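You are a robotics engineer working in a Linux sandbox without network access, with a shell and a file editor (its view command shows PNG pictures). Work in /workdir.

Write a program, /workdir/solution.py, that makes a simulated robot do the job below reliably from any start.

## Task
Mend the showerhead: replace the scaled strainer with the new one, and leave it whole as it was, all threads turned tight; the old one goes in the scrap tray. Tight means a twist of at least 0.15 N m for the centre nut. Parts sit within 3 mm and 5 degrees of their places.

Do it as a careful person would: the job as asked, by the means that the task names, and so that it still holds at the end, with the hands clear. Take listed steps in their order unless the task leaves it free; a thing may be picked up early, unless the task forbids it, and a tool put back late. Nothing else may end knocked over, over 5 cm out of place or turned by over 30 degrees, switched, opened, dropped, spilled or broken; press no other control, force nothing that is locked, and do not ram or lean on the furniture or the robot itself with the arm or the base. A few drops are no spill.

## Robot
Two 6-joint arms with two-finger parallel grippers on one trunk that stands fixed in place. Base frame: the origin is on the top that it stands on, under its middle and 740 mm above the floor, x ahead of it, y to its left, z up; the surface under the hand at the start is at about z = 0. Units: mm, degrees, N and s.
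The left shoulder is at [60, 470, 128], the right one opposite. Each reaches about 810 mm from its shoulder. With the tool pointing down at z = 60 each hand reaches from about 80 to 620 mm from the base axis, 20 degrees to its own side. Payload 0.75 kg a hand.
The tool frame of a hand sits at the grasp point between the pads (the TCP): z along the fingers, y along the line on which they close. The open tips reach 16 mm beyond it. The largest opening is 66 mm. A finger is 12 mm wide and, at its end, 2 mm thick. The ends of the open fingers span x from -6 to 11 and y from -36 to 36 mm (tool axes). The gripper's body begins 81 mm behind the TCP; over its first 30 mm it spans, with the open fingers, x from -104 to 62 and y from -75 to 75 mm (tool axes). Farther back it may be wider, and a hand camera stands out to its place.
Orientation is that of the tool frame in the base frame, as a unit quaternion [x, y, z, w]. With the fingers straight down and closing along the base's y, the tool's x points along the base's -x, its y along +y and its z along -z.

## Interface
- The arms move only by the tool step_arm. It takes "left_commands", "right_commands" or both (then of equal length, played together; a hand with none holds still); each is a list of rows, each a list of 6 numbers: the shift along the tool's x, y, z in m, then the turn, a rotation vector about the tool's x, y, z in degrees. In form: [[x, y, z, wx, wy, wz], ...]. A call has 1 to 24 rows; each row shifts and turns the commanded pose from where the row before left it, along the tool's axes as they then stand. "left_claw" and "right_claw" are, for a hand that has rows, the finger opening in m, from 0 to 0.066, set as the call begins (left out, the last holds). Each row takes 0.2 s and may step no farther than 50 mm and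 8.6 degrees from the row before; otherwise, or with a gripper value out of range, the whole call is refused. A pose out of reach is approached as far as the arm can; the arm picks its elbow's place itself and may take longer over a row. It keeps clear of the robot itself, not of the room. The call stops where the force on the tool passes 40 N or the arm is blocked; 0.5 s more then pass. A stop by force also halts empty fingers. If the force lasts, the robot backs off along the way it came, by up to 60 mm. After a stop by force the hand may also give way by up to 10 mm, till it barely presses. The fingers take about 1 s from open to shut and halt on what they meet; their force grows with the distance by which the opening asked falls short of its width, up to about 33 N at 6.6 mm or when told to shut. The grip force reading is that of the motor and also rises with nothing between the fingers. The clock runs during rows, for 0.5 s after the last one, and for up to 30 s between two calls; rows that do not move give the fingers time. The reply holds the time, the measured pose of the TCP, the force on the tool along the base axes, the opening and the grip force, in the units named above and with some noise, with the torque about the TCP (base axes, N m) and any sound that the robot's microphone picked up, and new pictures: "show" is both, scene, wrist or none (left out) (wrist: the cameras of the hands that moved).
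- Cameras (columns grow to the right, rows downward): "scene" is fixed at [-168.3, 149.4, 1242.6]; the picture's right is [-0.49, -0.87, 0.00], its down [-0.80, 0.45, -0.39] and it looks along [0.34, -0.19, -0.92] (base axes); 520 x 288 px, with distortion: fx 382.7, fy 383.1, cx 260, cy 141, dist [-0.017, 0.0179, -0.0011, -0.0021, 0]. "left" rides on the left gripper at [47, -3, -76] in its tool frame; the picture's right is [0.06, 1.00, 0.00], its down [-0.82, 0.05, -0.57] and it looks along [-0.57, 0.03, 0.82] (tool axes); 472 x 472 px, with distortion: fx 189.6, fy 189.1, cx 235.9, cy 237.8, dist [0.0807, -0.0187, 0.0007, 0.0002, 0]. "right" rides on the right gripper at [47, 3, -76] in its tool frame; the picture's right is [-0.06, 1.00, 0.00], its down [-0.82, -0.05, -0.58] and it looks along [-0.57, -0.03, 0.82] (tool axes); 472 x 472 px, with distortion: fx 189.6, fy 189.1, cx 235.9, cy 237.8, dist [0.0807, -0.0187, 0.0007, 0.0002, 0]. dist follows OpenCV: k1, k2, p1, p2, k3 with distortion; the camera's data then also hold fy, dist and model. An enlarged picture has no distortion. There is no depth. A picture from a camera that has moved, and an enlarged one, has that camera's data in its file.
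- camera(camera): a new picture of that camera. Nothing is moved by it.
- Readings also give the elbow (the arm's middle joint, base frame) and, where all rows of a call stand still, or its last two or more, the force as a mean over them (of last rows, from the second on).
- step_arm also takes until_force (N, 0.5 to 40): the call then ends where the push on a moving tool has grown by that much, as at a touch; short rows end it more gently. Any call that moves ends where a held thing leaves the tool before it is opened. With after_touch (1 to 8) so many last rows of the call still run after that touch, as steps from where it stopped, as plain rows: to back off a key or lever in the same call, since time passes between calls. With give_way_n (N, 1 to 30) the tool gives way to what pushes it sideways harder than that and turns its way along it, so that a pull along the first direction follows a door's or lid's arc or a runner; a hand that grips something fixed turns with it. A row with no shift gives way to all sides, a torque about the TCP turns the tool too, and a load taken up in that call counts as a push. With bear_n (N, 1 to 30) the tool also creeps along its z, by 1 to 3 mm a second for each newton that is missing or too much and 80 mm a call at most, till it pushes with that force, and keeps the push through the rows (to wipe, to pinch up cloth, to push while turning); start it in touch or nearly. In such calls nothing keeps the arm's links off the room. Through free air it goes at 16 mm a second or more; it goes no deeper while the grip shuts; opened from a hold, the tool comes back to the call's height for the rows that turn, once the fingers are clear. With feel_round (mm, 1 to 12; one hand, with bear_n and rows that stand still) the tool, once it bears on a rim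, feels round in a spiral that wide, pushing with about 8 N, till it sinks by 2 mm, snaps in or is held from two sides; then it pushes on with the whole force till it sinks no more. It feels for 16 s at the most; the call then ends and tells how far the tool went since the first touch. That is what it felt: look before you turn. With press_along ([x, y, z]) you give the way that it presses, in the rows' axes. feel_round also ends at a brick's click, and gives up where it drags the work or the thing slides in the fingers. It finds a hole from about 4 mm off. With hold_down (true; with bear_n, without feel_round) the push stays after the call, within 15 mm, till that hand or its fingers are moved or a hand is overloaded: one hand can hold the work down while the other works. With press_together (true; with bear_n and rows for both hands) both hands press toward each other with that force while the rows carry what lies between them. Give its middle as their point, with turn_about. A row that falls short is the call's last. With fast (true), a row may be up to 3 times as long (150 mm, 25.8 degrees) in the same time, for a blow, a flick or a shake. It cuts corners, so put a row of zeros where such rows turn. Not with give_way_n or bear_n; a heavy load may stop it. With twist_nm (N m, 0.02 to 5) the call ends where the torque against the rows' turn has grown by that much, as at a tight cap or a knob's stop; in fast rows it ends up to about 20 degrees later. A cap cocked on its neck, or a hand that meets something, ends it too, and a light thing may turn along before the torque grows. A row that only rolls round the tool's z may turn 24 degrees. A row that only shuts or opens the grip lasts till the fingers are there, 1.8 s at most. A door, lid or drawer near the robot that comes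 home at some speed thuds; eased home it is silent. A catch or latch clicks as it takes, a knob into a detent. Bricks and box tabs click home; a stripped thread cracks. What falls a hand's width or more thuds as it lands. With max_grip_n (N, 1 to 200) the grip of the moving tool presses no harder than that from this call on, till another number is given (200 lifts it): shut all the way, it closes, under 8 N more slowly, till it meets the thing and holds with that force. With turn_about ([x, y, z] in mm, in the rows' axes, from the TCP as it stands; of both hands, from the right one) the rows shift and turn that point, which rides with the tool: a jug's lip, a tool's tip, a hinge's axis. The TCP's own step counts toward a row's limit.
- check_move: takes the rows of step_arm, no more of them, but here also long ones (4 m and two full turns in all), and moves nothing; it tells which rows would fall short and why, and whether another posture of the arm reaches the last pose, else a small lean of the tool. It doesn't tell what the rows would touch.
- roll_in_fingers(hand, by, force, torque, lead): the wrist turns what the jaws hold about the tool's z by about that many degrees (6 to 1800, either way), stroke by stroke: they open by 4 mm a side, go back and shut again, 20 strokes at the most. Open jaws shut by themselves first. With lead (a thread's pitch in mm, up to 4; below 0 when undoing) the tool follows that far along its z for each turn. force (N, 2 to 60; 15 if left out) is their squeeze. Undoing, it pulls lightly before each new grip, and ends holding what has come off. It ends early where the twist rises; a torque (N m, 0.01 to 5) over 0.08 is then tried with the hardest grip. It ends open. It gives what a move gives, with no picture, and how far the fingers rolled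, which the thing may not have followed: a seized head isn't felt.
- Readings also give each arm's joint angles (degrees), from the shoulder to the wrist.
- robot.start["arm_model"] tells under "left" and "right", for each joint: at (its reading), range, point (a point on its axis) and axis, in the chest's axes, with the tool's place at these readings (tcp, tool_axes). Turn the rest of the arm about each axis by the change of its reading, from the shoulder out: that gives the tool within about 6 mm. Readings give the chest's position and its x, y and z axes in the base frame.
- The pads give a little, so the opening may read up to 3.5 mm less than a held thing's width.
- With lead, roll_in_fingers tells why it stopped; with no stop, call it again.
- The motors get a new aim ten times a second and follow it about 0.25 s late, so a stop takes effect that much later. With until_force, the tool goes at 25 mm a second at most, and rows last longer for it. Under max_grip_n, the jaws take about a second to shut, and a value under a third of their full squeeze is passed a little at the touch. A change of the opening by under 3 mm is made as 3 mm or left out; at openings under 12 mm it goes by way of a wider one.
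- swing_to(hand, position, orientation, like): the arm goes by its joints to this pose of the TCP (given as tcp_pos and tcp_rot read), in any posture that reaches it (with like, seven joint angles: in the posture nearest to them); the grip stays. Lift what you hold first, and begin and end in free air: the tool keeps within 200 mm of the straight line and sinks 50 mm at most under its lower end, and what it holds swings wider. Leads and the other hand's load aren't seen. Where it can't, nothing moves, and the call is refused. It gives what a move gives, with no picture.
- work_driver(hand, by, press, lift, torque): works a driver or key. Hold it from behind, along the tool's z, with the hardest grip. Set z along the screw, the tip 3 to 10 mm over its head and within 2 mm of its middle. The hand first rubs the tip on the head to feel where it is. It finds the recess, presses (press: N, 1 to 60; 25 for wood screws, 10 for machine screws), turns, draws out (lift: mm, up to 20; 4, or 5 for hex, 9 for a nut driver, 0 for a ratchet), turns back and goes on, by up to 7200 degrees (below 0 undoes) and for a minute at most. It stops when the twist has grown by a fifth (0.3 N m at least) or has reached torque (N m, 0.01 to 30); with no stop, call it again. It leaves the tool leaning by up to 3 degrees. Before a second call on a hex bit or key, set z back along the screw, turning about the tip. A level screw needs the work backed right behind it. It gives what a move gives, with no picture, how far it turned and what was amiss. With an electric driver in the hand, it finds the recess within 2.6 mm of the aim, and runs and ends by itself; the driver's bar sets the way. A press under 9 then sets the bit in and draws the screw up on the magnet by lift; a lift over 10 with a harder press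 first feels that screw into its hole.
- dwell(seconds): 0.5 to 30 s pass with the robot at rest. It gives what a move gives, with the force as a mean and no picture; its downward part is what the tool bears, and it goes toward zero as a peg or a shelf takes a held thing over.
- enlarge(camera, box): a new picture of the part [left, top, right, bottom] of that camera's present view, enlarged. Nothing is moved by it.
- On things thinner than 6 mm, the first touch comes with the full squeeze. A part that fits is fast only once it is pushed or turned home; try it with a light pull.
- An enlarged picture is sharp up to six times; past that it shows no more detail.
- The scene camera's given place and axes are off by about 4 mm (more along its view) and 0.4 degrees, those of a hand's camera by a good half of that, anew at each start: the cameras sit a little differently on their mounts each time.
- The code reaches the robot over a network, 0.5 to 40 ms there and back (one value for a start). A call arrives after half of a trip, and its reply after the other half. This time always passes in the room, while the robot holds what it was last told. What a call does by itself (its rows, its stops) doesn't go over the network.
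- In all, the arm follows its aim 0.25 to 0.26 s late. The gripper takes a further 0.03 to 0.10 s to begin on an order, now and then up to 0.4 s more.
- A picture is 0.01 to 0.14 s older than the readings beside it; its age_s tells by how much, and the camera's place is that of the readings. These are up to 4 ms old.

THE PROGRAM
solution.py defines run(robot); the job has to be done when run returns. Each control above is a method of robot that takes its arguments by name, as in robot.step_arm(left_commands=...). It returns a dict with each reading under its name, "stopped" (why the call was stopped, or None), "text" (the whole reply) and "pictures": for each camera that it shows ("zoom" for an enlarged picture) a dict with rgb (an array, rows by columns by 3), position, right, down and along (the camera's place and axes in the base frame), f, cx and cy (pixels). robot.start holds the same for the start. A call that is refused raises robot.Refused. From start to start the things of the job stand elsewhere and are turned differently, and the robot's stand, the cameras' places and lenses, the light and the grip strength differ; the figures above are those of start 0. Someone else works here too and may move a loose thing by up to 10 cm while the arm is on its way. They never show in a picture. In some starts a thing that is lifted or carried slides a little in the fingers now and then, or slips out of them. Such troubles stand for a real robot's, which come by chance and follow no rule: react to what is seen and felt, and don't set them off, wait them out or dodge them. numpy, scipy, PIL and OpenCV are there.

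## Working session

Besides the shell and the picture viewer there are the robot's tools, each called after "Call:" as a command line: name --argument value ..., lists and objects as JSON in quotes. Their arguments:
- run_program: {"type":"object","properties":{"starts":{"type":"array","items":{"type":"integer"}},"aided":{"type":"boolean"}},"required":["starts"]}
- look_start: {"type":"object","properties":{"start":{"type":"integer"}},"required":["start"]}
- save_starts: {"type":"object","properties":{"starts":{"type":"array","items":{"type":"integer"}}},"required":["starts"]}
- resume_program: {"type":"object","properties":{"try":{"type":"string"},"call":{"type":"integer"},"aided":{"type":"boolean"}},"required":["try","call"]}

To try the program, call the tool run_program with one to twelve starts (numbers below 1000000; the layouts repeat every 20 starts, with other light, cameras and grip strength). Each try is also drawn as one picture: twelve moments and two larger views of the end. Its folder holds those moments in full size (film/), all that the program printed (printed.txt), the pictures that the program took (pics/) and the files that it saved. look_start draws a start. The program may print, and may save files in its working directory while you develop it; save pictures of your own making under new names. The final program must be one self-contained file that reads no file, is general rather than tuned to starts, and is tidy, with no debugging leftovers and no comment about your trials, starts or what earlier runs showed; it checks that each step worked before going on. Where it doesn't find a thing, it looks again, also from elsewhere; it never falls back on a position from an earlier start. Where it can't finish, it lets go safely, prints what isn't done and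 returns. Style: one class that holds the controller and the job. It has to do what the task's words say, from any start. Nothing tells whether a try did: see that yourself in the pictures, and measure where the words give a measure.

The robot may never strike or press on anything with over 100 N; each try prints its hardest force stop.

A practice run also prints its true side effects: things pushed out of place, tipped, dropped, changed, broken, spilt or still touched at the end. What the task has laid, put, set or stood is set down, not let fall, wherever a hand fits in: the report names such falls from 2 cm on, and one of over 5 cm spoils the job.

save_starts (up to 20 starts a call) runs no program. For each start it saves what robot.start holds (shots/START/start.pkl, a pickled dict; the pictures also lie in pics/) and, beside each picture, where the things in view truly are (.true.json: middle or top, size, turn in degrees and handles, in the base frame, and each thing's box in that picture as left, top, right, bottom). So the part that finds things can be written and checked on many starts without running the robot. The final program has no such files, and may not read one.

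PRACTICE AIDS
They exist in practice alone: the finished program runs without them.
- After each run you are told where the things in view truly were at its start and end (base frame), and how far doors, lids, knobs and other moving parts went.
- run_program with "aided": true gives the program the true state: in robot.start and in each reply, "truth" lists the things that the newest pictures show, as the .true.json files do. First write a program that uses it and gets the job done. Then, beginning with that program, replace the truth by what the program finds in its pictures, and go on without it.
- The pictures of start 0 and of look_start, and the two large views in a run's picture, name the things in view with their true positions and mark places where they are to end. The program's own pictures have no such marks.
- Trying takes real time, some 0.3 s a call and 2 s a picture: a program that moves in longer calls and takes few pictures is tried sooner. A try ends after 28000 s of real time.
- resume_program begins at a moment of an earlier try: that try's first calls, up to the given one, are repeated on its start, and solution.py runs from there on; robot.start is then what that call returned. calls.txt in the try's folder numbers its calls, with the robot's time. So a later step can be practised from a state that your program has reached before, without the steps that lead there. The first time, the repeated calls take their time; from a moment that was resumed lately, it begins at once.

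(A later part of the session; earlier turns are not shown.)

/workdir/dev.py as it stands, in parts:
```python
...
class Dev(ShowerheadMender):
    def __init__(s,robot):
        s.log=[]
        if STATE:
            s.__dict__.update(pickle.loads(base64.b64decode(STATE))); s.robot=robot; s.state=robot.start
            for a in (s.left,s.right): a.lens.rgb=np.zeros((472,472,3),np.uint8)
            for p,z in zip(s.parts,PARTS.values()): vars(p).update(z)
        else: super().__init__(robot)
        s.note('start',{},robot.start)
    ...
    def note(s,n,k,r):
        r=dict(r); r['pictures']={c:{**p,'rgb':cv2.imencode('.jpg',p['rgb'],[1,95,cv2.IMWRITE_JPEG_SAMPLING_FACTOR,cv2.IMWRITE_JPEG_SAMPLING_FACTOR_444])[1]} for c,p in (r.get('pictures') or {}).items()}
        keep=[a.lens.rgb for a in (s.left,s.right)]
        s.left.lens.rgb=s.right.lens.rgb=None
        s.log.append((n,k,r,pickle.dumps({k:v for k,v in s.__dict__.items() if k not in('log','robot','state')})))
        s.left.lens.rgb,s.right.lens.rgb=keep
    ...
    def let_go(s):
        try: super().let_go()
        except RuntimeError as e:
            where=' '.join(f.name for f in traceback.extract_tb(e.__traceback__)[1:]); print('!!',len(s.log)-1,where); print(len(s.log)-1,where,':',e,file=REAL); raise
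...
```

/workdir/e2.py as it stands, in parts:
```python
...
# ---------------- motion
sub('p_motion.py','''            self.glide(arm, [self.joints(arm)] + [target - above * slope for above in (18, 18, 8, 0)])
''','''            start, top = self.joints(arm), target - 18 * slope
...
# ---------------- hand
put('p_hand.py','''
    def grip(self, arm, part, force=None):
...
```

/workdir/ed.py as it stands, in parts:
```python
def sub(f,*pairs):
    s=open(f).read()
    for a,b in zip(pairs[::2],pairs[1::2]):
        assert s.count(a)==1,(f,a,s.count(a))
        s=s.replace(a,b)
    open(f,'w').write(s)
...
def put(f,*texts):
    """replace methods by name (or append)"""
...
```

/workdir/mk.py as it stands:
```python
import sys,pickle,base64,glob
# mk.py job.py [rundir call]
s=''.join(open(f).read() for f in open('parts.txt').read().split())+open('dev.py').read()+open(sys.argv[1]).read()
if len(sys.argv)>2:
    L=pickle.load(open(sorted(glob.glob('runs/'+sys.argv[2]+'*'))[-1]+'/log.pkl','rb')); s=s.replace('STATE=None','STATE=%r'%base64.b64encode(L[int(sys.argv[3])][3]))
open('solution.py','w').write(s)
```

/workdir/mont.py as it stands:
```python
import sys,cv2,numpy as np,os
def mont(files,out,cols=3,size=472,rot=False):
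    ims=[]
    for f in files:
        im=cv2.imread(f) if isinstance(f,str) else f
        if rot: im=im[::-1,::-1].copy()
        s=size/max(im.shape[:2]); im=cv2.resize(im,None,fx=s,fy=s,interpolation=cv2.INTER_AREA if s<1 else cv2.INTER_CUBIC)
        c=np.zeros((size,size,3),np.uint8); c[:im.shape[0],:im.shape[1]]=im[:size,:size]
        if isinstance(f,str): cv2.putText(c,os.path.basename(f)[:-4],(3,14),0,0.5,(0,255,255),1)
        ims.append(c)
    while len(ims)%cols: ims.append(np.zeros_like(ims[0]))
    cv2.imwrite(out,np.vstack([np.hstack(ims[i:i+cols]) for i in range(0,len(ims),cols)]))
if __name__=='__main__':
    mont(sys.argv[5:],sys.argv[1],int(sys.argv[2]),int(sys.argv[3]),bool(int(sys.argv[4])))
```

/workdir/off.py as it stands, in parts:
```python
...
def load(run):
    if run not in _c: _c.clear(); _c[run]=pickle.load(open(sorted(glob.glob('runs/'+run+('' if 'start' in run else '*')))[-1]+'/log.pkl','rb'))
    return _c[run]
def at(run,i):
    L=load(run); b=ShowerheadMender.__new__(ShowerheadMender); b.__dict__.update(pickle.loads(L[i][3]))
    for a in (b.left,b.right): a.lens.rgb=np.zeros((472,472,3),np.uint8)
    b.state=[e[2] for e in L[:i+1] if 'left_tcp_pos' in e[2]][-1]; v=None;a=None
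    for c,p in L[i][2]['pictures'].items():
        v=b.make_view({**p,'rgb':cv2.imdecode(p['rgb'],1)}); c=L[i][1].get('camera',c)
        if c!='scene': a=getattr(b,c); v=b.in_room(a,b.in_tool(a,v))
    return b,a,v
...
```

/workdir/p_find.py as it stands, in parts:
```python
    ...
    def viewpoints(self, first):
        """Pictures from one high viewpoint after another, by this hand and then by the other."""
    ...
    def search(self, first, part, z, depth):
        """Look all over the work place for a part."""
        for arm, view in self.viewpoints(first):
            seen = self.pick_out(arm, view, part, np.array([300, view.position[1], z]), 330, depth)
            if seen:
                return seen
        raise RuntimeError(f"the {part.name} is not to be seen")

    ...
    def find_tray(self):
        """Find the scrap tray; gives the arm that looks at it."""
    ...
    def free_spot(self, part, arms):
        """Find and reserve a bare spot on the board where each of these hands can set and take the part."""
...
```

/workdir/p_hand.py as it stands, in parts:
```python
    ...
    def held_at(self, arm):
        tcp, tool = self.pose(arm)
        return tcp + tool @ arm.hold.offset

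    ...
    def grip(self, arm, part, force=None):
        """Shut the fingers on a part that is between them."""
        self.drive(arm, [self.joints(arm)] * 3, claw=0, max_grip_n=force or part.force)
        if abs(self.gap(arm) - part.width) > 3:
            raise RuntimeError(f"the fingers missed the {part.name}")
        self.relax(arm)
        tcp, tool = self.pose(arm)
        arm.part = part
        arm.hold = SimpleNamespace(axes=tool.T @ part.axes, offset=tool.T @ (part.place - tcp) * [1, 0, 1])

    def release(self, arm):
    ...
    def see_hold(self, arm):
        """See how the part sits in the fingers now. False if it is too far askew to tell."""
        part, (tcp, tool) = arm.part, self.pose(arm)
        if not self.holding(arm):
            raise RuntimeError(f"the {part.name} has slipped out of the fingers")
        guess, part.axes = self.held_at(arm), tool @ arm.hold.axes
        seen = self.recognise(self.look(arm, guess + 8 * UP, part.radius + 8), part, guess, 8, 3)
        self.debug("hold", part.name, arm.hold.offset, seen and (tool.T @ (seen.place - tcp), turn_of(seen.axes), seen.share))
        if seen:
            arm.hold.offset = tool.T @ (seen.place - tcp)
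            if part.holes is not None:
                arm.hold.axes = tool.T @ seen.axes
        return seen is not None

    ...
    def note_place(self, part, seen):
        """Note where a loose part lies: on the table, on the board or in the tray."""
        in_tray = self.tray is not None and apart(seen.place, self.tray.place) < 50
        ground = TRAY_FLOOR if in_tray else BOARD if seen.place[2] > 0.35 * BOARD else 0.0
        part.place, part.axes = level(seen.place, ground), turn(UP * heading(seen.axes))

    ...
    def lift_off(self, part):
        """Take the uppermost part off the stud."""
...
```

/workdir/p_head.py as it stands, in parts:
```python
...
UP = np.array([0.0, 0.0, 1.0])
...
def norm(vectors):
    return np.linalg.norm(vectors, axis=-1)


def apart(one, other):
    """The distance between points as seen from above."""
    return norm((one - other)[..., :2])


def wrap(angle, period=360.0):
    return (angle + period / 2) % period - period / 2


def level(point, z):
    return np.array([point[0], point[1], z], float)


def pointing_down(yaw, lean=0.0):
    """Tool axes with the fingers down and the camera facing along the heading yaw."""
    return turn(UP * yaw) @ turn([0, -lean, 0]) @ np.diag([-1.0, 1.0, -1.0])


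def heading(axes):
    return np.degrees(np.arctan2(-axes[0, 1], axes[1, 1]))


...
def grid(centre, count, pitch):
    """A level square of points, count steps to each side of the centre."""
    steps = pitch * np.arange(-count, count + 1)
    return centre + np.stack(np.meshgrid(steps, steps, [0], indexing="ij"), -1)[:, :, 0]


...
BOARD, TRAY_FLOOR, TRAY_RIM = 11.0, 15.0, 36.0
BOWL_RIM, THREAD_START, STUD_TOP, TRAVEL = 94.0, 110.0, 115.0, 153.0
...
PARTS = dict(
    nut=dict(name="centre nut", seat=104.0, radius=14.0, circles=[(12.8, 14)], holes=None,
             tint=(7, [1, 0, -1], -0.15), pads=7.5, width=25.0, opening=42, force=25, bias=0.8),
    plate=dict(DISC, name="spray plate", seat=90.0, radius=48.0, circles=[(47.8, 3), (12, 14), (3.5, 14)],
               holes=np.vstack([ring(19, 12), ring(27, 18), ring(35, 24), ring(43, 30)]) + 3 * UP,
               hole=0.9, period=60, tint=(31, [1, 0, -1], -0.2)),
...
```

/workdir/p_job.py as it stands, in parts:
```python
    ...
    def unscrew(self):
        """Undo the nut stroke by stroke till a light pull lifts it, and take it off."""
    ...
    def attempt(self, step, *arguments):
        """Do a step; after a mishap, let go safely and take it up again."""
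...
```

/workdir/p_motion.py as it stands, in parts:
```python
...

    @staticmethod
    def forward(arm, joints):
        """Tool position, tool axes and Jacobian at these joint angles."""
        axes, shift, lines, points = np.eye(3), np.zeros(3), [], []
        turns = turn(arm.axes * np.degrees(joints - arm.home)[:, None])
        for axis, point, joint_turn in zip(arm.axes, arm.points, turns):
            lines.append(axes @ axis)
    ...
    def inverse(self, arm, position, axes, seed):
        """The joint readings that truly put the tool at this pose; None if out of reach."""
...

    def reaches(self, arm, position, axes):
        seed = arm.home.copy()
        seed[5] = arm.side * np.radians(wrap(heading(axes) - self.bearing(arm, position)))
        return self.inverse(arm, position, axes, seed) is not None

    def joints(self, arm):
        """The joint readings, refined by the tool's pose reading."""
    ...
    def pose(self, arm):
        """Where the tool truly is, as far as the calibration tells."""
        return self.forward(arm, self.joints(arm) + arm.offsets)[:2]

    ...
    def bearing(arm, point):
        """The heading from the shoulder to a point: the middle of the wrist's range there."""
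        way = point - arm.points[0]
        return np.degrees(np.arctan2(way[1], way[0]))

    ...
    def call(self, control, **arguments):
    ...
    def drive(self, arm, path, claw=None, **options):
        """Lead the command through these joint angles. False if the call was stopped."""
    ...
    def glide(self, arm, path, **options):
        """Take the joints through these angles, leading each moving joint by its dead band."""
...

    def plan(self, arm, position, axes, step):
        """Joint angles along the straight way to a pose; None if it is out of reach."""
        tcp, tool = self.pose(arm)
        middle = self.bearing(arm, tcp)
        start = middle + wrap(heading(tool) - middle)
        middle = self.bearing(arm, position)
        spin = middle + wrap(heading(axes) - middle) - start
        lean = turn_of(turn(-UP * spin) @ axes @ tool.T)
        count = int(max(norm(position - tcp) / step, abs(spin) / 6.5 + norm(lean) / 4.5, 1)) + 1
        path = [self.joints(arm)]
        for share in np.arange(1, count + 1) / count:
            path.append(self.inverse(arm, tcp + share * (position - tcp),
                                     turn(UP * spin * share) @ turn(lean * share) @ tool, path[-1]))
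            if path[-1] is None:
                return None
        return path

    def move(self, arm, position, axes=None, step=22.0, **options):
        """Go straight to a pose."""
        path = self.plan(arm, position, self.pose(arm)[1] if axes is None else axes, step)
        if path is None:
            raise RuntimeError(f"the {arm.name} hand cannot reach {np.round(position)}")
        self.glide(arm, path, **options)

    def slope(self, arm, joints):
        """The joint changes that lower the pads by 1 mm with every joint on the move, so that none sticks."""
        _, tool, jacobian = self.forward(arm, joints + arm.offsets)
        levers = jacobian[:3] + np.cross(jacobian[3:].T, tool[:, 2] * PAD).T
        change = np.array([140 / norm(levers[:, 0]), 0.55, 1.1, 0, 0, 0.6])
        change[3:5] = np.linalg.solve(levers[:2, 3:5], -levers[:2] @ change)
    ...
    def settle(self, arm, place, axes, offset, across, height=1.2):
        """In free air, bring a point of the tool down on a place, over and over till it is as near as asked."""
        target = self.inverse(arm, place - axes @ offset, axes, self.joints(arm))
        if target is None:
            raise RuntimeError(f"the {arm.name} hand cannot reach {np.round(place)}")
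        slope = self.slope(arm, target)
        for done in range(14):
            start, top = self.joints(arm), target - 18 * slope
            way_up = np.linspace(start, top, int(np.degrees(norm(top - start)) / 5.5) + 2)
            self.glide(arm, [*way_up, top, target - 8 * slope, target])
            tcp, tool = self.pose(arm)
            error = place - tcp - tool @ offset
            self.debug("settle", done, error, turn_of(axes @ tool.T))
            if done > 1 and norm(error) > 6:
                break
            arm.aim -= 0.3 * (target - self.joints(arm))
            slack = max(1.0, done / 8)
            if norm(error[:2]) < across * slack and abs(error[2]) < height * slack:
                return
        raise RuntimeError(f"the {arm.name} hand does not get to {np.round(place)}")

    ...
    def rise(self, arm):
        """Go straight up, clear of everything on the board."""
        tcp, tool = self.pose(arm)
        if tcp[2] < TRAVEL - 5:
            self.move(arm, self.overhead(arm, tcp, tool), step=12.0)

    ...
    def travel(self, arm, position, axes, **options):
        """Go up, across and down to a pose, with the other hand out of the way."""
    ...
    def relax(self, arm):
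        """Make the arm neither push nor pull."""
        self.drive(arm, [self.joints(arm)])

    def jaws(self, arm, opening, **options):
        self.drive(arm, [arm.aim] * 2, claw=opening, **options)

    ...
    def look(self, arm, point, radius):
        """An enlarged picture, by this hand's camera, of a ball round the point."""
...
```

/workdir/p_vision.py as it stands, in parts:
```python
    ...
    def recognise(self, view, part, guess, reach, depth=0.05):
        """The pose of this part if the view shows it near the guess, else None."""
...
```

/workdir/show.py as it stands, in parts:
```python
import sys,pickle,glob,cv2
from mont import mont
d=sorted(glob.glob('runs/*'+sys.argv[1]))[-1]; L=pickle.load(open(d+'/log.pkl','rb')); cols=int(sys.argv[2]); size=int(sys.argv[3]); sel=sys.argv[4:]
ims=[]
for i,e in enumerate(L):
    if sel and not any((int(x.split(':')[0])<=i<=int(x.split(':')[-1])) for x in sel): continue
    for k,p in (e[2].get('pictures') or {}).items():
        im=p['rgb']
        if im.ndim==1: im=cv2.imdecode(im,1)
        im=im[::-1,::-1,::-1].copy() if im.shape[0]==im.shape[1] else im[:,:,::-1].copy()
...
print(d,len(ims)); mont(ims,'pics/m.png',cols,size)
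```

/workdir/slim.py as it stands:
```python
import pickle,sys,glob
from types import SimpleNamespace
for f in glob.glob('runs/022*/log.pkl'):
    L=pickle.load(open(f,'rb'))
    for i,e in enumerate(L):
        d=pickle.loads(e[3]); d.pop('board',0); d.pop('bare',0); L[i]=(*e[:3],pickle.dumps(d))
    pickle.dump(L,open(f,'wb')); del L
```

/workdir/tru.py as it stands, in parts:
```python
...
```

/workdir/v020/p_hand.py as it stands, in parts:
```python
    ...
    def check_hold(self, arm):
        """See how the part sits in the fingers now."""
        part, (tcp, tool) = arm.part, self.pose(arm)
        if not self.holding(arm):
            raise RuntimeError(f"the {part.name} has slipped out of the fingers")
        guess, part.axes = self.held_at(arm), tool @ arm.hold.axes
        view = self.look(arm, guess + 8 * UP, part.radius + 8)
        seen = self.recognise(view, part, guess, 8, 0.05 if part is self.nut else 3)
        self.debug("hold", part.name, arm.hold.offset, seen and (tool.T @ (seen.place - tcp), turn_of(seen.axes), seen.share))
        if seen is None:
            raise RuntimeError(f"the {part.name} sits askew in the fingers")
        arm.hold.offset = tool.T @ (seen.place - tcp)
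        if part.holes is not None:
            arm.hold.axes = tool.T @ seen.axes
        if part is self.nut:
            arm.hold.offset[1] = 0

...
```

```bash
cd /workdir && sed -i 's/runs\/022/runs\/021/' slim.py && python3 slim.py; for r in 2 3 5 6 8 13 15 16; do rm -rf runs/022_start$r/.link; done; python3 - <<'E'
from ed import *
sub('dev.py',"{k:v for k,v in s.__dict__.items() if k not in('log','robot','state')}","{k:np.packbits(v) if k=='bare' else v for k,v in s.__dict__.items() if k not in('log','robot','state','board')}",
"""            for a in (s.left,s.right): a.lens.rgb=np.zeros""","""            s.board=grid(np.array([300,0,BOARD]),100,4.0); s.bare=np.unpackbits(s.bare)[:201*201].reshape(201,201)>0 if hasattr(s,'bare') else np.zeros((201,201),bool)
            for a in (s.left,s.right): a.lens.rgb=np.zeros""")
sub('off.py',"""    for a in (b.left,b.right): a.lens""","""    b.board=grid(np.array([300,0,BOARD]),100,4.0); b.bare=np.unpackbits(b.bare)[:201*201].reshape(201,201)>0 if hasattr(b,'bare') else np.zeros((201,201),bool)
    for p,z in zip(b.parts,PARTS.values()): vars(p).update(z)
    for a in (b.left,b.right): a.lens""","_c={}","_c={}\nShowerheadMender.debug=lambda s,*a:None")
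sub('p_hand.py','''        self.drive(arm, [self.joints(arm)] * 3, claw=0, max_grip_n=force or part.force)
''','''        self.relax(arm)
        self.jaws(arm, 0, max_grip_n=force or part.force)
        if self.state[arm.name + "_finger_force"] < 6:
            self.call("dwell", seconds=1.0)
''','''        seen = self.recognise(self.look(arm, guess + 8 * UP, part.radius + 8), part, guess, 8, 3)
''','''        view = self.look(arm, guess + 8 * UP, part.radius + 8)
        seen = self.recognise(view, part, guess, 8, 3) or self.recognise(view, part, guess - 6 * UP, 8, 3)
''')
put('p_motion.py','''
    def reaches(self, arm, position, axes):
        return self.posture(arm, position, axes) is not None
''','''
    def move(self, arm, position, axes=None, step=22.0, **options):
        """Go straight to a pose or, high up and near the end of the reach, joint by joint."""
        tcp, tool = self.pose(arm)
        axes = tool if axes is None else axes
        path = self.plan(arm, position, axes, step)
        if path is None and min(tcp[2], position[2]) > TRAVEL - 10 and self.reaches(arm, position, axes):
            path = self.between(self.joints(arm), self.posture(arm, position, axes), 3.0)
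        if path is None:
            raise RuntimeError(f"the {arm.name} hand cannot reach {np.round(position)}")
        self.glide(arm, path, **options)
''')
sub('p_motion.py','''    def reaches(''','''    def posture(self, arm, position, axes):
        """The joint readings for a pose, in the posture that the arm started in; None if out of reach."""
        seed = arm.home.copy()
        seed[5] = arm.side * np.radians(wrap(heading(axes) - self.bearing(arm, position)))
        return self.inverse(arm, position, axes, seed)

    def reaches(''','''    def plan(''','''    @staticmethod
    def between(start, end, degrees):
        """Joint angles from one posture to another, in steps of this size at most."""
        return list(np.linspace(start, end, int(np.degrees(norm(end - start)) / degrees) + 2))

    def plan(''','''            start, top = self.joints(arm), target - 18 * slope
            way_up = np.linspace(start, top, int(np.degrees(norm(top - start)) / 5.5) + 2)
            self.glide(arm, [*way_up, top, target - 8 * slope, target])
''','''            way_down = [target - above * slope for above in (18, 8, 0)]
            self.glide(arm, self.between(self.joints(arm), way_down[0], 5.0) + way_down)
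''')
E
python3 mk.py jall.py
```

```text
(no output)
```

Call:
run_program --starts '[2,3,5,6,8,13,15,16]' --aided true

```text
start 2: the program ran to its end; ended at 1016 s after 644 calls; force stops 0; side effects: none; picture: runs/023_start2/film.png
truly, at the start (base frame, mm): new strainer middle [344.0, 132.0, 18.0], turned -56.0 degrees; spray plate middle [265.0, -40.0, 97.0], turned -90.0 degrees; centre nut middle [265.0, -40.0, 112.0], turned -90.0 degrees; scrap tray top [345.0, -240.0, 15.0], turned -90.0 degrees; showerhead middle [265.0, -40.0, 63.0], turned -90.0 degrees; showerhead leaflet middle [547.0, 11.0, 133.0], turned -92.0 degrees; scrap tray middle [345.0, -240.0, 24.0], turned -90.0 degrees; showerhead work board middle [275.0, -40.0, 6.0], turned -90.0 degrees
truly, at the end (base frame, mm): new strainer middle [265.0, -40.0, 70.0], turned 85.0 degrees; spray plate middle [264.0, -40.0, 97.0], turned -91.0 degrees; centre nut middle [265.0, -40.0, 112.0], turned 165.0 degrees; scaled strainer middle [343.0, -242.0, 22.0], turned -131.0 degrees; scrap tray top [345.0, -240.0, 15.0], turned -90.0 degrees; scrap tray middle [345.0, -240.0, 24.0], turned -90.0 degrees; showerhead middle [265.0, -40.0, 63.0], turned -90.0 degrees
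The showerhead is mended.

start 3: the program ran to its end; ended at 890 s after 573 calls; force stops 0; side effects: none; picture: runs/023_start3/film.png
truly, at the start (base frame, mm): new strainer middle [321.0, 81.0, 18.0], turned 136.0 degrees; spray plate middle [315.0, -40.0, 97.0], turned -90.0 degrees; centre nut middle [315.0, -40.0, 112.0], turned -90.0 degrees; scrap tray top [395.0, -240.0, 15.0], turned -90.0 degrees; showerhead middle [315.0, -40.0, 63.0], turned -90.0 degrees; scrap tray middle [395.0, -240.0, 24.0], turned -90.0 degrees; showerhead work board middle [325.0, -40.0, 6.0], turned -90.0 degrees; showerhead leaflet middle [600.0, -71.0, 133.0], turned -91.0 degrees
truly, at the end (base frame, mm): new strainer middle [315.0, -42.0, 70.0], turned -71.0 degrees; spray plate middle [315.0, -41.0, 97.0], turned -91.0 degrees; centre nut middle [315.0, -41.0, 112.0], turned 166.0 degrees; scaled strainer middle [391.0, -241.0, 22.0], turned -131.0 degrees; scrap tray top [395.0, -240.0, 15.0], turned -90.0 degrees; scrap tray middle [395.0, -240.0, 24.0], turned -90.0 degrees
The showerhead is mended.

start 5: the program ran to its end; ended at 878 s after 580 calls; force stops 0; side effects: none; picture: runs/023_start5/film.png
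truly, at the start (base frame, mm): new strainer middle [346.0, 156.0, 18.0], turned -145.0 degrees; spray plate middle [315.0, -90.0, 97.0], turned -90.0 degrees; centre nut middle [315.0, -90.0, 112.0], turned -90.0 degrees; scrap tray top [395.0, -290.0, 15.0], turned -90.0 degrees; showerhead middle [315.0, -90.0, 63.0], turned -90.0 degrees; scrap tray middle [395.0, -290.0, 24.0], turned -90.0 degrees; showerhead work board middle [325.0, -90.0, 6.0], turned -90.0 degrees; showerhead leaflet middle [597.0, -85.0, 133.0], turned -91.0 degrees
truly, at the end (base frame, mm): new strainer middle [315.0, -92.0, 70.0], turned -135.0 degrees; spray plate middle [315.0, -92.0, 97.0], turned -96.0 degrees; centre nut middle [315.0, -91.0, 112.0], turned 162.0 degrees; scaled strainer middle [393.0, -292.0, 22.0], turned -131.0 degrees; scrap tray top [395.0, -290.0, 15.0], turned -90.0 degrees; scrap tray middle [395.0, -290.0, 24.0], turned -90.0 degrees; showerhead middle [315.0, -91.0, 63.0], turned -91.0 degrees; showerhead work board middle [325.0, -90.0, 6.0], turned -90.0 degrees
312 refit fetch take confirm : the new strainer is not where it was
The showerhead is mended.

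start 6: the program ran to its end; ended at 927 s after 604 calls; force stops 0; side effects: none; picture: runs/023_start6/film.png
truly, at the start (base frame, mm): new strainer middle [384.0, 199.0, 18.0], turned -81.0 degrees; spray plate middle [265.0, -40.0, 97.0], turned -90.0 degrees; centre nut middle [265.0, -40.0, 112.0], turned -90.0 degrees; scrap tray top [345.0, -240.0, 15.0], turned -90.0 degrees; scrap tray middle [345.0, -240.0, 24.0], turned -90.0 degrees; showerhead middle [265.0, -40.0, 63.0], turned -90.0 degrees; showerhead work board middle [275.0, -40.0, 6.0], turned -90.0 degrees; showerhead leaflet middle [540.0, -56.0, 133.0], turned -89.0 degrees
truly, at the end (base frame, mm): new strainer middle [265.0, -41.0, 70.0], turned 74.0 degrees; spray plate middle [266.0, -41.0, 97.0], turned -91.0 degrees; centre nut middle [265.0, -41.0, 112.0], turned 168.0 degrees; scaled strainer middle [342.0, -240.0, 22.0], turned -131.0 degrees; scrap tray top [345.0, -240.0, 15.0], turned -90.0 degrees; scrap tray middle [345.0, -240.0, 24.0], turned -90.0 degrees; showerhead middle [265.0, -41.0, 63.0], turned -91.0 degrees
73 take_stock bring_near take confirm : the new strainer is not where it was
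The showerhead is mended.

start 8: the program ran to its end; ended at 930 s after 601 calls; force stops 0; side effects: none; picture: runs/023_start8/film.png
truly, at the start (base frame, mm): new strainer middle [460.0, 299.0, 18.0], turned -125.0 degrees; spray plate middle [365.0, 10.0, 97.0], turned -90.0 degrees; centre nut middle [365.0, 10.0, 112.0], turned -90.0 degrees; scrap tray top [445.0, -190.0, 15.0], turned -90.0 degrees; showerhead middle [365.0, 10.0, 63.0], turned -90.0 degrees; showerhead work board middle [375.0, 10.0, 6.0], turned -90.0 degrees; scrap tray middle [445.0, -190.0, 24.0], turned -90.0 degrees; showerhead leaflet middle [655.0, -93.0, 133.0], turned -90.0 degrees
truly, at the end (base frame, mm): new strainer middle [366.0, 12.0, 70.0], turned -128.0 degrees; water spreader middle [366.0, 12.0, 83.0], turned -87.0 degrees; spray plate middle [366.0, 12.0, 97.0], turned -88.0 degrees; centre nut middle [366.0, 12.0, 112.0], turned -172.0 degrees; scaled strainer middle [441.0, -192.0, 22.0], turned 36.0 degrees; scrap tray top [445.0, -190.0, 15.0], turned -90.0 degrees; scrap tray middle [445.0, -190.0, 24.0], turned -90.0 degrees
89 remove unscrew grip_nut settle : the left hand does not get to [360.  11. 104.]
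The showerhead is mended.

start 13: the program ran to its end; ended at 767 s after 607 calls; force stops 0; side effects: none; picture: runs/023_start13/film.png
truly, at the start (base frame, mm): new strainer middle [440.0, 136.0, 18.0], turned -94.0 degrees; spray plate middle [315.0, 110.0, 97.0], turned -90.0 degrees; centre nut middle [315.0, 110.0, 112.0], turned -90.0 degrees; scrap tray top [395.0, -90.0, 15.0], turned -90.0 degrees; scrap tray middle [395.0, -90.0, 24.0], turned -90.0 degrees; showerhead middle [315.0, 110.0, 63.0], turned -90.0 degrees; showerhead work board middle [325.0, 110.0, 6.0], turned -90.0 degrees; showerhead leaflet middle [594.0, 113.0, 133.0], turned -89.0 degrees
truly, at the end (base frame, mm): water spreader middle [316.0, 110.0, 84.0], turned -85.0 degrees; spray plate middle [268.0, 232.0, 18.0], turned 120.0 degrees; centre nut middle [303.0, 352.0, 20.0], turned -6.0 degrees; scaled strainer middle [394.0, -89.0, 22.0], turned -56.0 degrees; scrap tray top [395.0, -90.0, 15.0], turned -90.0 degrees; showerhead middle [315.0, 110.0, 63.0], turned -90.0 degrees; showerhead work board middle [325.0, 110.0, 6.0], turned -90.0 degrees; scrap tray middle [395.0, -90.0, 24.0], turned -90.0 degrees
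212 remove set_down travel move glide follow : stopped in row 6 (left hand): the held thing left the tool; the commanded pose is now the measured one
328 refit fetch take confirm : the new strainer is not where it was
403 refit fetch bring_near : the spray plate is out of reach
463 refit locate search : the spray plate is not to be seen
524 refit locate search : the spray plate is not to be seen
585 refit locate search : the spray plate is not to be seen
596 refit fetch bring_near : the spray plate is out of reach
606 refit fetch bring_near : the spray plate is out of reach
Not done: refit the spray plate; screw the centre nut on tight; check the scrap tray.

start 15: the program ran to its end; ended at 954 s after 609 calls; force stops 0; side effects: none; picture: runs/023_start15/film.png
truly, at the start (base frame, mm): new strainer middle [398.0, 227.0, 18.0], turned -11.0 degrees; spray plate middle [365.0, -40.0, 97.0], turned -90.0 degrees; centre nut middle [365.0, -40.0, 112.0], turned -90.0 degrees; scrap tray top [445.0, -240.0, 15.0], turned -90.0 degrees; showerhead middle [365.0, -40.0, 63.0], turned -90.0 degrees; scrap tray middle [445.0, -240.0, 24.0], turned -90.0 degrees; showerhead work board middle [375.0, -40.0, 6.0], turned -90.0 degrees; showerhead leaflet middle [647.0, 19.0, 133.0], turned -91.0 degrees
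truly, at the end (base frame, mm): new strainer middle [364.0, -41.0, 70.0], turned 171.0 degrees; spray plate middle [364.0, -41.0, 97.0], turned -91.0 degrees; centre nut middle [365.0, -41.0, 112.0], turned 160.0 degrees; scaled strainer middle [443.0, -239.0, 22.0], turned -113.0 degrees; scrap tray top [445.0, -240.0, 15.0], turned -90.0 degrees; scrap tray middle [445.0, -240.0, 24.0], turned -90.0 degrees
320 refit fetch take confirm : the new strainer is not where it was
The showerhead is mended.

start 16: the program ran to its end; ended at 853 s after 558 calls; force stops 0; side effects: none; picture: runs/023_start16/film.png
truly, at the start (base frame, mm): new strainer middle [383.0, 141.0, 18.0], turned 106.0 degrees; spray plate middle [365.0, -90.0, 97.0], turned -90.0 degrees; centre nut middle [365.0, -90.0, 112.0], turned -90.0 degrees; scrap tray top [445.0, -290.0, 15.0], turned -90.0 degrees; showerhead middle [365.0, -90.0, 63.0], turned -90.0 degrees; scrap tray middle [445.0, -290.0, 24.0], turned -90.0 degrees; showerhead work board middle [375.0, -90.0, 6.0], turned -90.0 degrees; showerhead leaflet middle [644.0, -128.0, 133.0], turned -88.0 degrees
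truly, at the end (base frame, mm): new strainer middle [364.0, -90.0, 70.0], turned 24.0 degrees; spray plate middle [365.0, -90.0, 97.0], turned -91.0 degrees; centre nut middle [365.0, -90.0, 112.0], turned 156.0 degrees; scaled strainer middle [444.0, -290.0, 22.0], turned -117.0 degrees; scrap tray top [445.0, -290.0, 15.0], turned -90.0 degrees; scrap tray middle [445.0, -290.0, 24.0], turned -90.0 degrees; showerhead middle [365.0, -90.0, 63.0], turned -90.0 degrees; showerhead work board middle [375.0, -90.0, 6.0], turned -90.0 degrees
The showerhead is mended.
```

```bash
cd /workdir; python3 tru.py 023_start13 "spray plate,new" 195 420 | head -40; grep -v settle runs/023_start13/out.txt | awk '/remove spray/{p=1} p' | cut -c1-190 | head -20;  grep -v settle runs/023_start13/out.txt | tail -32; python3 tru.py 023_start5 "spray plate" 400 600 0.3; grep -B16 '!! 89' runs/023_start8/out.txt; python3 show.py 023_start13 5 360 210 216:232 408:414
```

```text
195 319.7 new strainer [440.0, 136.0, 18.0] -94.0 0 [11.0, 25.0]
195 319.7 spray plate [315.0, 110.0, 97.0] -90.0 0 [90.0, 104.0]
209 341.5 spray plate [315.0, 111.0, 127.0] -89.0 0 [120.0, 134.0]
211 343.0 spray plate [315.0, 111.0, 136.0] -89.0 1 [128.0, 144.0]
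212 345.3 spray plate [268.0, 232.0, 18.0] 120.0 180 [11.0, 25.0]
325 519.5 new strainer [443.0, 78.0, 18.0] -97.0 0 [11.0, 25.0]
326 None new strainer [443.0, 75.0, 18.0] -97.0 0 [11.0, 25.0]
327 None new strainer [443.0, 73.0, 18.0] -97.0 0 [11.0, 25.0]
328 None new strainer [444.0, 72.0, 18.0] -97.0 0 [11.0, 25.0]
329 522.3 new strainer [444.0, 69.0, 18.0] -97.0 0 [11.0, 25.0]
340 540.9 new strainer [443.0, 70.0, 18.0] -97.0 0 [11.0, 25.0]
342 543.3 new strainer [442.0, 70.0, 26.0] -97.0 1 [18.0, 33.0]
344 546.6 new strainer [442.0, 71.0, 139.0] -96.0 1 [131.0, 146.0]
345 551.1 new strainer [265.0, 182.0, 141.0] 14.0 0 [133.0, 148.0]
347 552.9 new strainer [315.0, 112.0, 140.0] 14.0 0 [133.0, 147.0]
348 554.2 new strainer [314.0, 110.0, 135.0] 14.0 0 [128.0, 142.0]
350 556.5 new strainer [315.0, 110.0, 125.0] 14.0 0 [118.0, 132.0]
352 560.4 new strainer [314.0, 111.0, 126.0] 14.0 0 [119.0, 133.0]
353 562.3 new strainer [315.0, 111.0, 125.0] 14.0 0 [118.0, 132.0]
354 563.2 new strainer [315.0, 110.0, 117.0] 14.0 0 [110.0, 125.0]
356 565.5 new strainer [315.0, 111.0, 104.0] 14.0 0 [97.0, 111.0]
357 567.4 new strainer [314.0, 111.0, 90.0] 14.0 0 [83.0, 97.0]
358 569.4 new strainer [315.0, 110.0, 76.0] 14.0 0 [69.0, 83.0]
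359 570.3 new strainer [315.0, 110.0, 70.0] 14.0 0 [63.0, 77.0]
== 196 t 319.7 remove spray plate
   199 spot spray plate [-81.58 201.4   11.  ]
   201 brass 82.40
   201 head <[309.35 110.32 115.01]  0.73>
   202 on_stud spray plate [309.35 110.32   0.  ] <[309.32 110.31  90.09] [0.1 0.  0.3] 0.98>
   210 hold spray plate [ 2.95  0.   21.36] ([ 2.88  0.02 20.95] [0.64 0.06 0.67] 0.69)
  # 212 {'stopped': 'stopped in row 6 (left hand): the held thing left the tool; the commanded pose is now the measured one'}
!! 212 remove set_down travel move glide follow
Trouble: stopped in row 6 (left hand): the held thing left the tool; the commanded pose is now the measured one.
   215 brass 76.87
   215 head <[309.24 110.43 115.  ]  0.96>
   216 on_stud spray plate [309.24 110.43   0.  ] None
== 223 t 351.6 remove water spreader
   225 spot water spreader [ 54.76 105.57  11.  ]
   227 brass 77.84
   227 head <[309.29 110.6  115.  ]  0.99>
   228 on_stud water spreader [309.29 110.6    0.  ] <[309.27 110.66  76.86] [0.8 0.1 0.4] 0.88>
   238 hold water spreader [ 3.09  0.   21.54] ([ 3.44 -0.12 21.8 ] [2.08 0.98 0.72] 0.46)
   242 hold water spreader [ 3.44 -0.12 21.8 ] ([ 3.76 -0.3  21.64] [ -0.48   0.51 -25.65] 0.50)
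   244 hold water spreader [ 3.76 -0.3  21.64] ([ 3.16 -0.31 21.66] [ -0.34   0.14 -25.69] 0.58)
   403 on_stud water spreader [309.4  110.43   0.  ] <[310.05 110.62  77.09] [0.7 0.  5. ] 0.83>
== 403 t 626.3 refit spray plate
!! 403 refit fetch bring_near
Trouble: the spray plate is out of reach.
   405 brass 82.39
   405 head <[309.14 110.28 115.  ]  1.00>
   406 on_stud spray plate [309.14 110.28   0.  ] None
!! 463 refit locate search
Trouble: the spray plate is not to be seen.
   466 brass 75.31
   466 head <[309.14 110.3  115.  ]  1.00>
   467 on_stud spray plate [309.14 110.3    0.  ] None
!! 524 refit locate search
Trouble: the spray plate is not to be seen.
   527 brass 76.90
   527 head <[309.43 110.49 115.  ]  1.00>
   528 on_stud spray plate [309.43 110.49   0.  ] None
!! 585 refit locate search
Trouble: the spray plate is not to be seen.
   588 brass 81.38
   588 head <[309.34 110.35 115.  ]  1.00>
   589 on_stud spray plate [309.34 110.35   0.  ] None
!! 596 refit fetch bring_near
Trouble: the spray plate is out of reach.
   598 brass 78.81
   598 head <[308.98 110.54 115.  ]  1.00>
   599 on_stud spray plate [308.98 110.54   0.  ] None
!! 606 refit fetch bring_near
Trouble: the spray plate is out of reach.
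== 606 t 762.5 withdraw left
== 607 t 766.7 withdraw right
Not done: refit the spray plate; screw the centre nut on tight; check the scrap tray.
400 613.6 spray plate [234.0, -291.0, 137.0] -105.0 0 [130.0, 144.0]
401 616.0 spray plate [266.0, -163.0, 137.0] -95.0 0 [130.0, 144.0]
403 617.7 spray plate [316.0, -92.0, 133.0] -91.0 0 [125.0, 140.0]
405 619.8 spray plate [315.0, -92.0, 125.0] -90.0 0 [117.0, 132.0]
406 621.7 spray plate [316.0, -90.0, 125.0] -91.0 0 [118.0, 132.0]
407 623.6 spray plate [315.0, -90.0, 124.0] -91.0 0 [117.0, 131.0]
408 625.5 spray plate [316.0, -91.0, 125.0] -90.0 0 [118.0, 132.0]
409 627.4 spray plate [314.0, -92.0, 125.0] -91.0 0 [118.0, 132.0]
410 629.3 spray plate [315.0, -90.0, 125.0] -90.0 0 [118.0, 132.0]
411 630.2 spray plate [315.0, -90.0, 118.0] -90.0 1 [110.0, 125.0]
413 632.3 spray plate [315.0, -91.0, 102.0] -91.0 0 [95.0, 109.0]
414 633.2 spray plate [315.0, -91.0, 97.0] -91.0 0 [90.0, 104.0]
415 634.2 spray plate [315.0, -91.0, 97.0] -95.0 0 [90.0, 104.0]
450 688.1 spray plate [315.0, -92.0, 97.0] -96.0 0 [90.0, 104.0]
 [ 0.57  0.94 -0.16  1.25 -0.03 -0.14]
 [-0.41 -0.23  0.26  0.89  0.65 -0.14]]
   51 align [ 0.4  -1.18] [-0.02 -1.25 -0.92  0.2  -0.59] [array([359.89,   8.72,   0.  ]), array([359.93,  11.22,   0.  ])]
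== 51 t 93.8 take_stock
   61 spot new strainer [-99.93 196.78  11.  ]
   74 spot scaled strainer [-99.93  -3.22  11.  ]
   76 spot spray plate [-75.93 228.78  11.  ]
   78 spot water spreader [-51.93 132.78  11.  ]
== 78 t 126.1 remove centre nut
   80 spot centre nut [  4.07 204.78  11.  ]
   83 head <[359.91  11.16  89.86] [-0.   0.1 -0.3] 0.90>
   85 head <[360.    11.13  89.94] [-0.   0.1 -0.3] 0.85>
   86 on_stud centre nut [360.    11.13   0.  ] <[360.32  11.03 104.55]  0.92>
   87 settle 0 [-1.12 -0.12  3.78] [-0.44  0.06 -0.05]
   88 settle 1 [ 0.05 -0.32  1.34] [-0.15 -0.02  0.06]
   89 settle 2 [0.39 0.17 6.09] [-0.61 -0.33  0.03]
!! 89 remove unscrew grip_nut settle
runs/023_start13 17
```

View /workdir/pics/m.png

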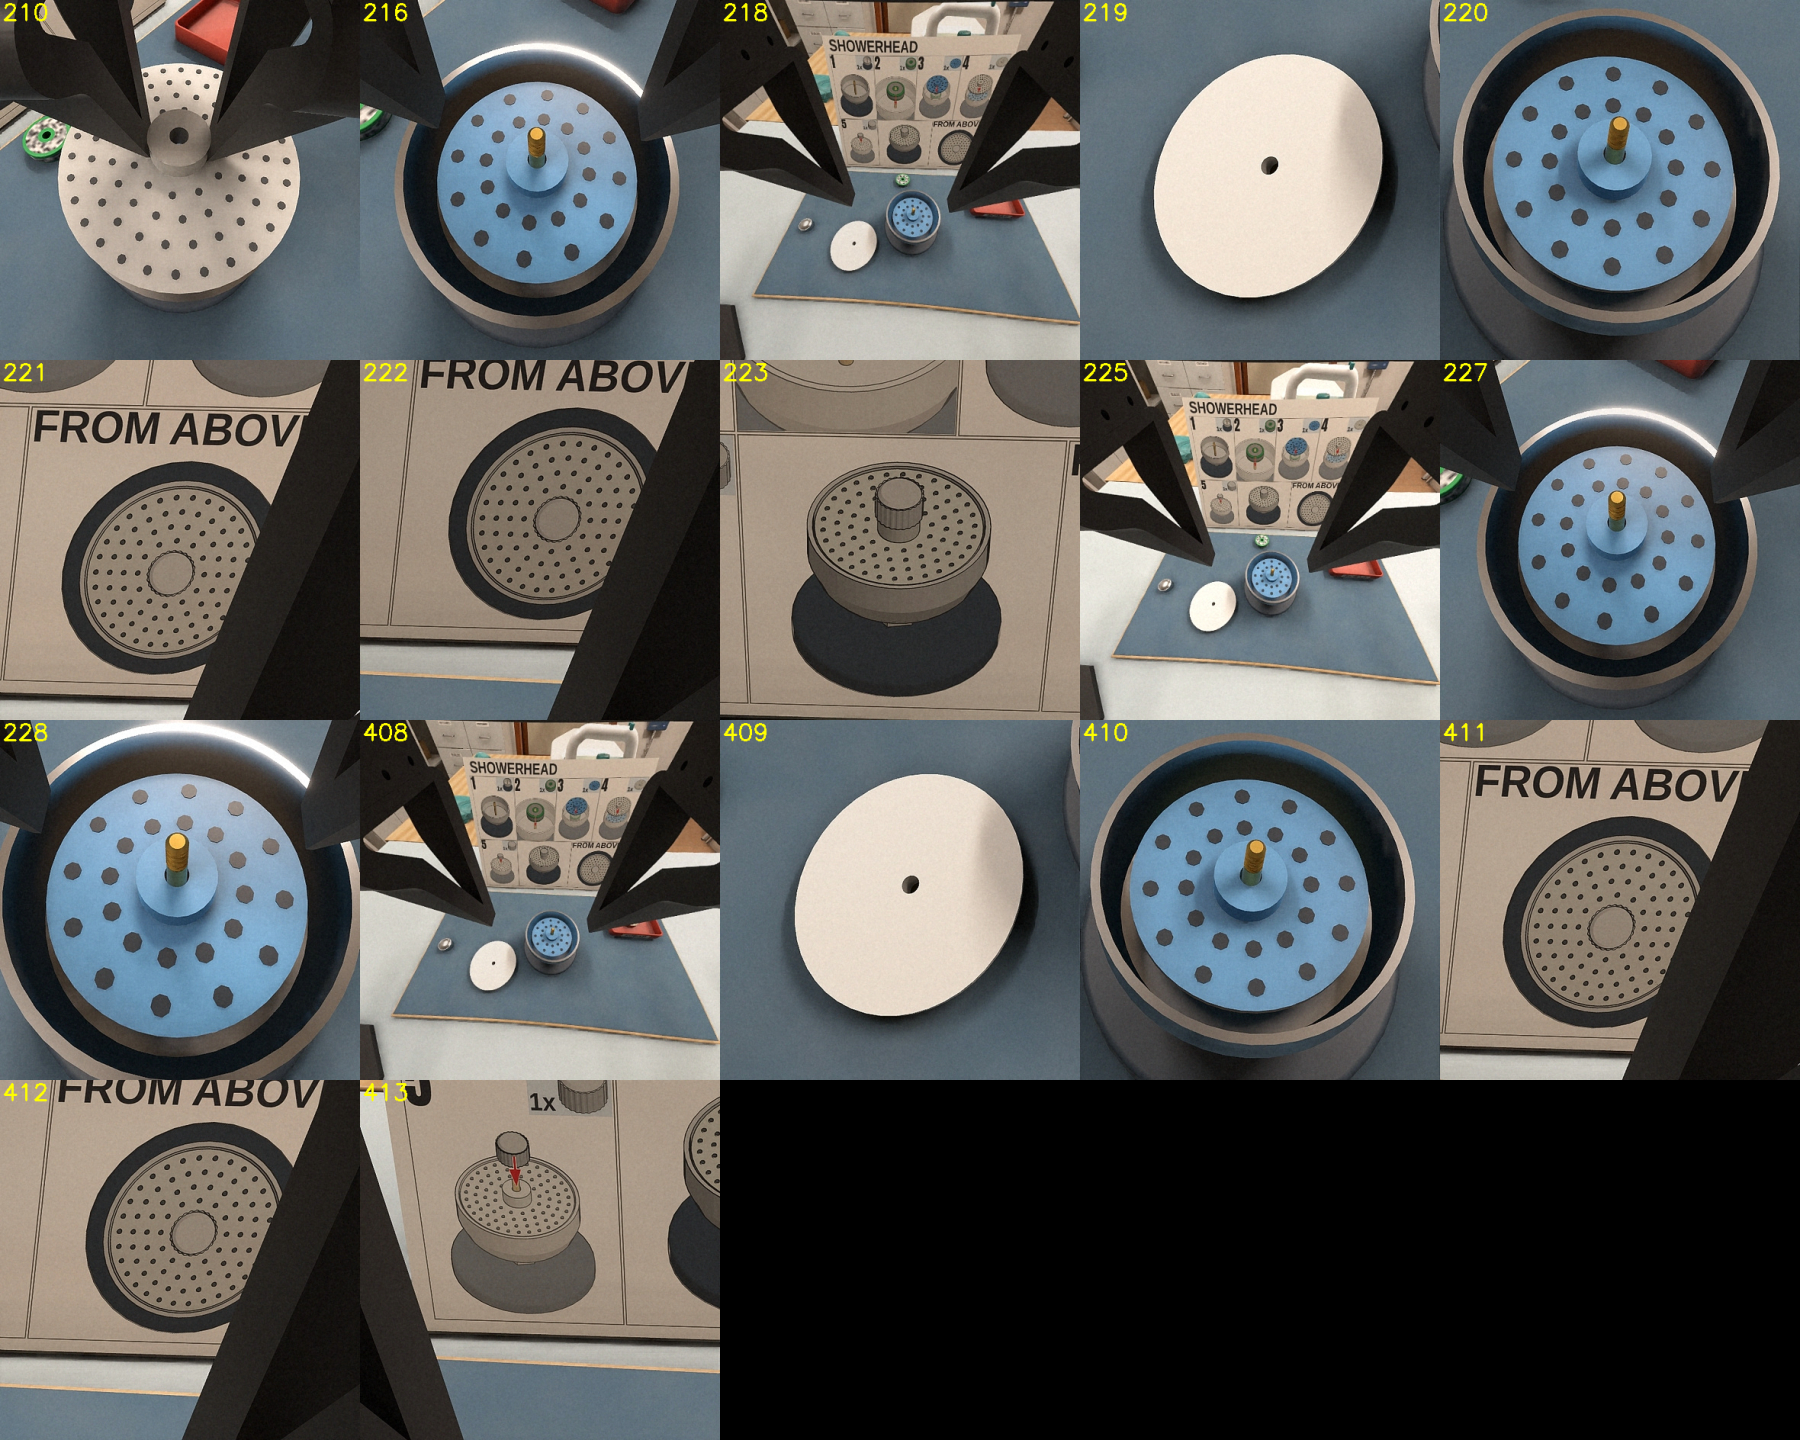

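```bash
cd /workdir && mkdir -p v023 && cp p_*.py v023/
cat > jdrop.py <<'E'
def truth(b,name):
    for _,_,r,_ in b.log[::-1]:
        for t in r.get('truth') or []:
            if t['name']==name and 'centre' in t: return t
def job(b):
    rng=np.random.default_rng(int(abs(b.state['left_tcp_pos'][0]*1000+b.state['right_tcp_pos'][1]*77)))
    b.attempt(b.survey); b.find_tray(); b.free_spot(b.new,[b.left]); b.new.spot=None
    b.note_place(b.new,b.search(b.left,b.new,BOARD,5))
    a=b.main; first=rng.choice([0,0,1,1,2,2,3])
    for k,part in enumerate(b.parts[:4]):
        if k<first: b.attempt(b.remove,part); continue
        spot=b.free_spot(part,[a])
        b.unscrew() if k==0 else b.lift_off(part)
        u=rng.random(); d=0 if u<.4 else rng.uniform(3,part.radius+62) if u<.9 else 130
        if rng.random()<.6 or d: b.rise(a)
        if d: b.move(a,level(b.head+d*(spot-b.head)/apart(spot,b.head),TRAVEL))
        at=b.held_at(a)-b.head
        b.jaws(a,55); b.call('dwell',seconds=2); b.let_go(); i=len(b.log)-1
        n=0
        for _,v in b.viewpoints(a):
            n+=1
            if n==2: break
        b.call('camera',camera='scene')
        t=truth(b,part.name); c=np.array(t['centre'])
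        print(i,part.name,'from',at.round(),'to',(c-b.head).round(),'tilt',t['tilt'],t['foot_top_z'],file=REAL)
        if t['tilt']>3 or (c[2]>30 and apart(c,b.head)>12):
            for swing,lean in ((-70,0),(0,0),(70,0)):
                axes=pointing_down(b.bearing(a,c)+swing,lean); p=level(c+50*axes[:,0],max(TRAVEL+20,c[2]+90))
                if b.reaches(a,p,axes): b.travel(a,p,axes,claw=66); b.look(a,c,part.radius+30)
        if apart(c,b.head)<55 and c[2]>50: break
E
python3 mk.py jdrop.py; python3 - <<'E'
from off import *
L=load('023_start13')
print([t for t in L[218][2]['truth'] if t['name']=='spray plate'])
b,_,_=at('023_start13',218); print(np.degrees(b.left.limits), b.left.axes)
E
```

```text
[{'name': 'spray plate', 'centre': [268.0, 232.0, 18.0], 'size': [96.0, 93.0, 14.0], 'yaw': 120.0, 'tilt': 180, 'foot_top_z': [11.0, 25.0]}]
[[-175.  175.]
 [-104.   70.]
 [   2.  178.]
 [-175.  175.]
 [-105.  126.]
 [-175.  175.]] [[ 0.    0.   -1.  ]
 [ 0.61  0.79  0.  ]
 [ 0.61  0.79  0.  ]
 [-0.78  0.6  -0.2 ]
 [ 0.61  0.79  0.  ]
 [ 0.01 -0.01  1.  ]]
```

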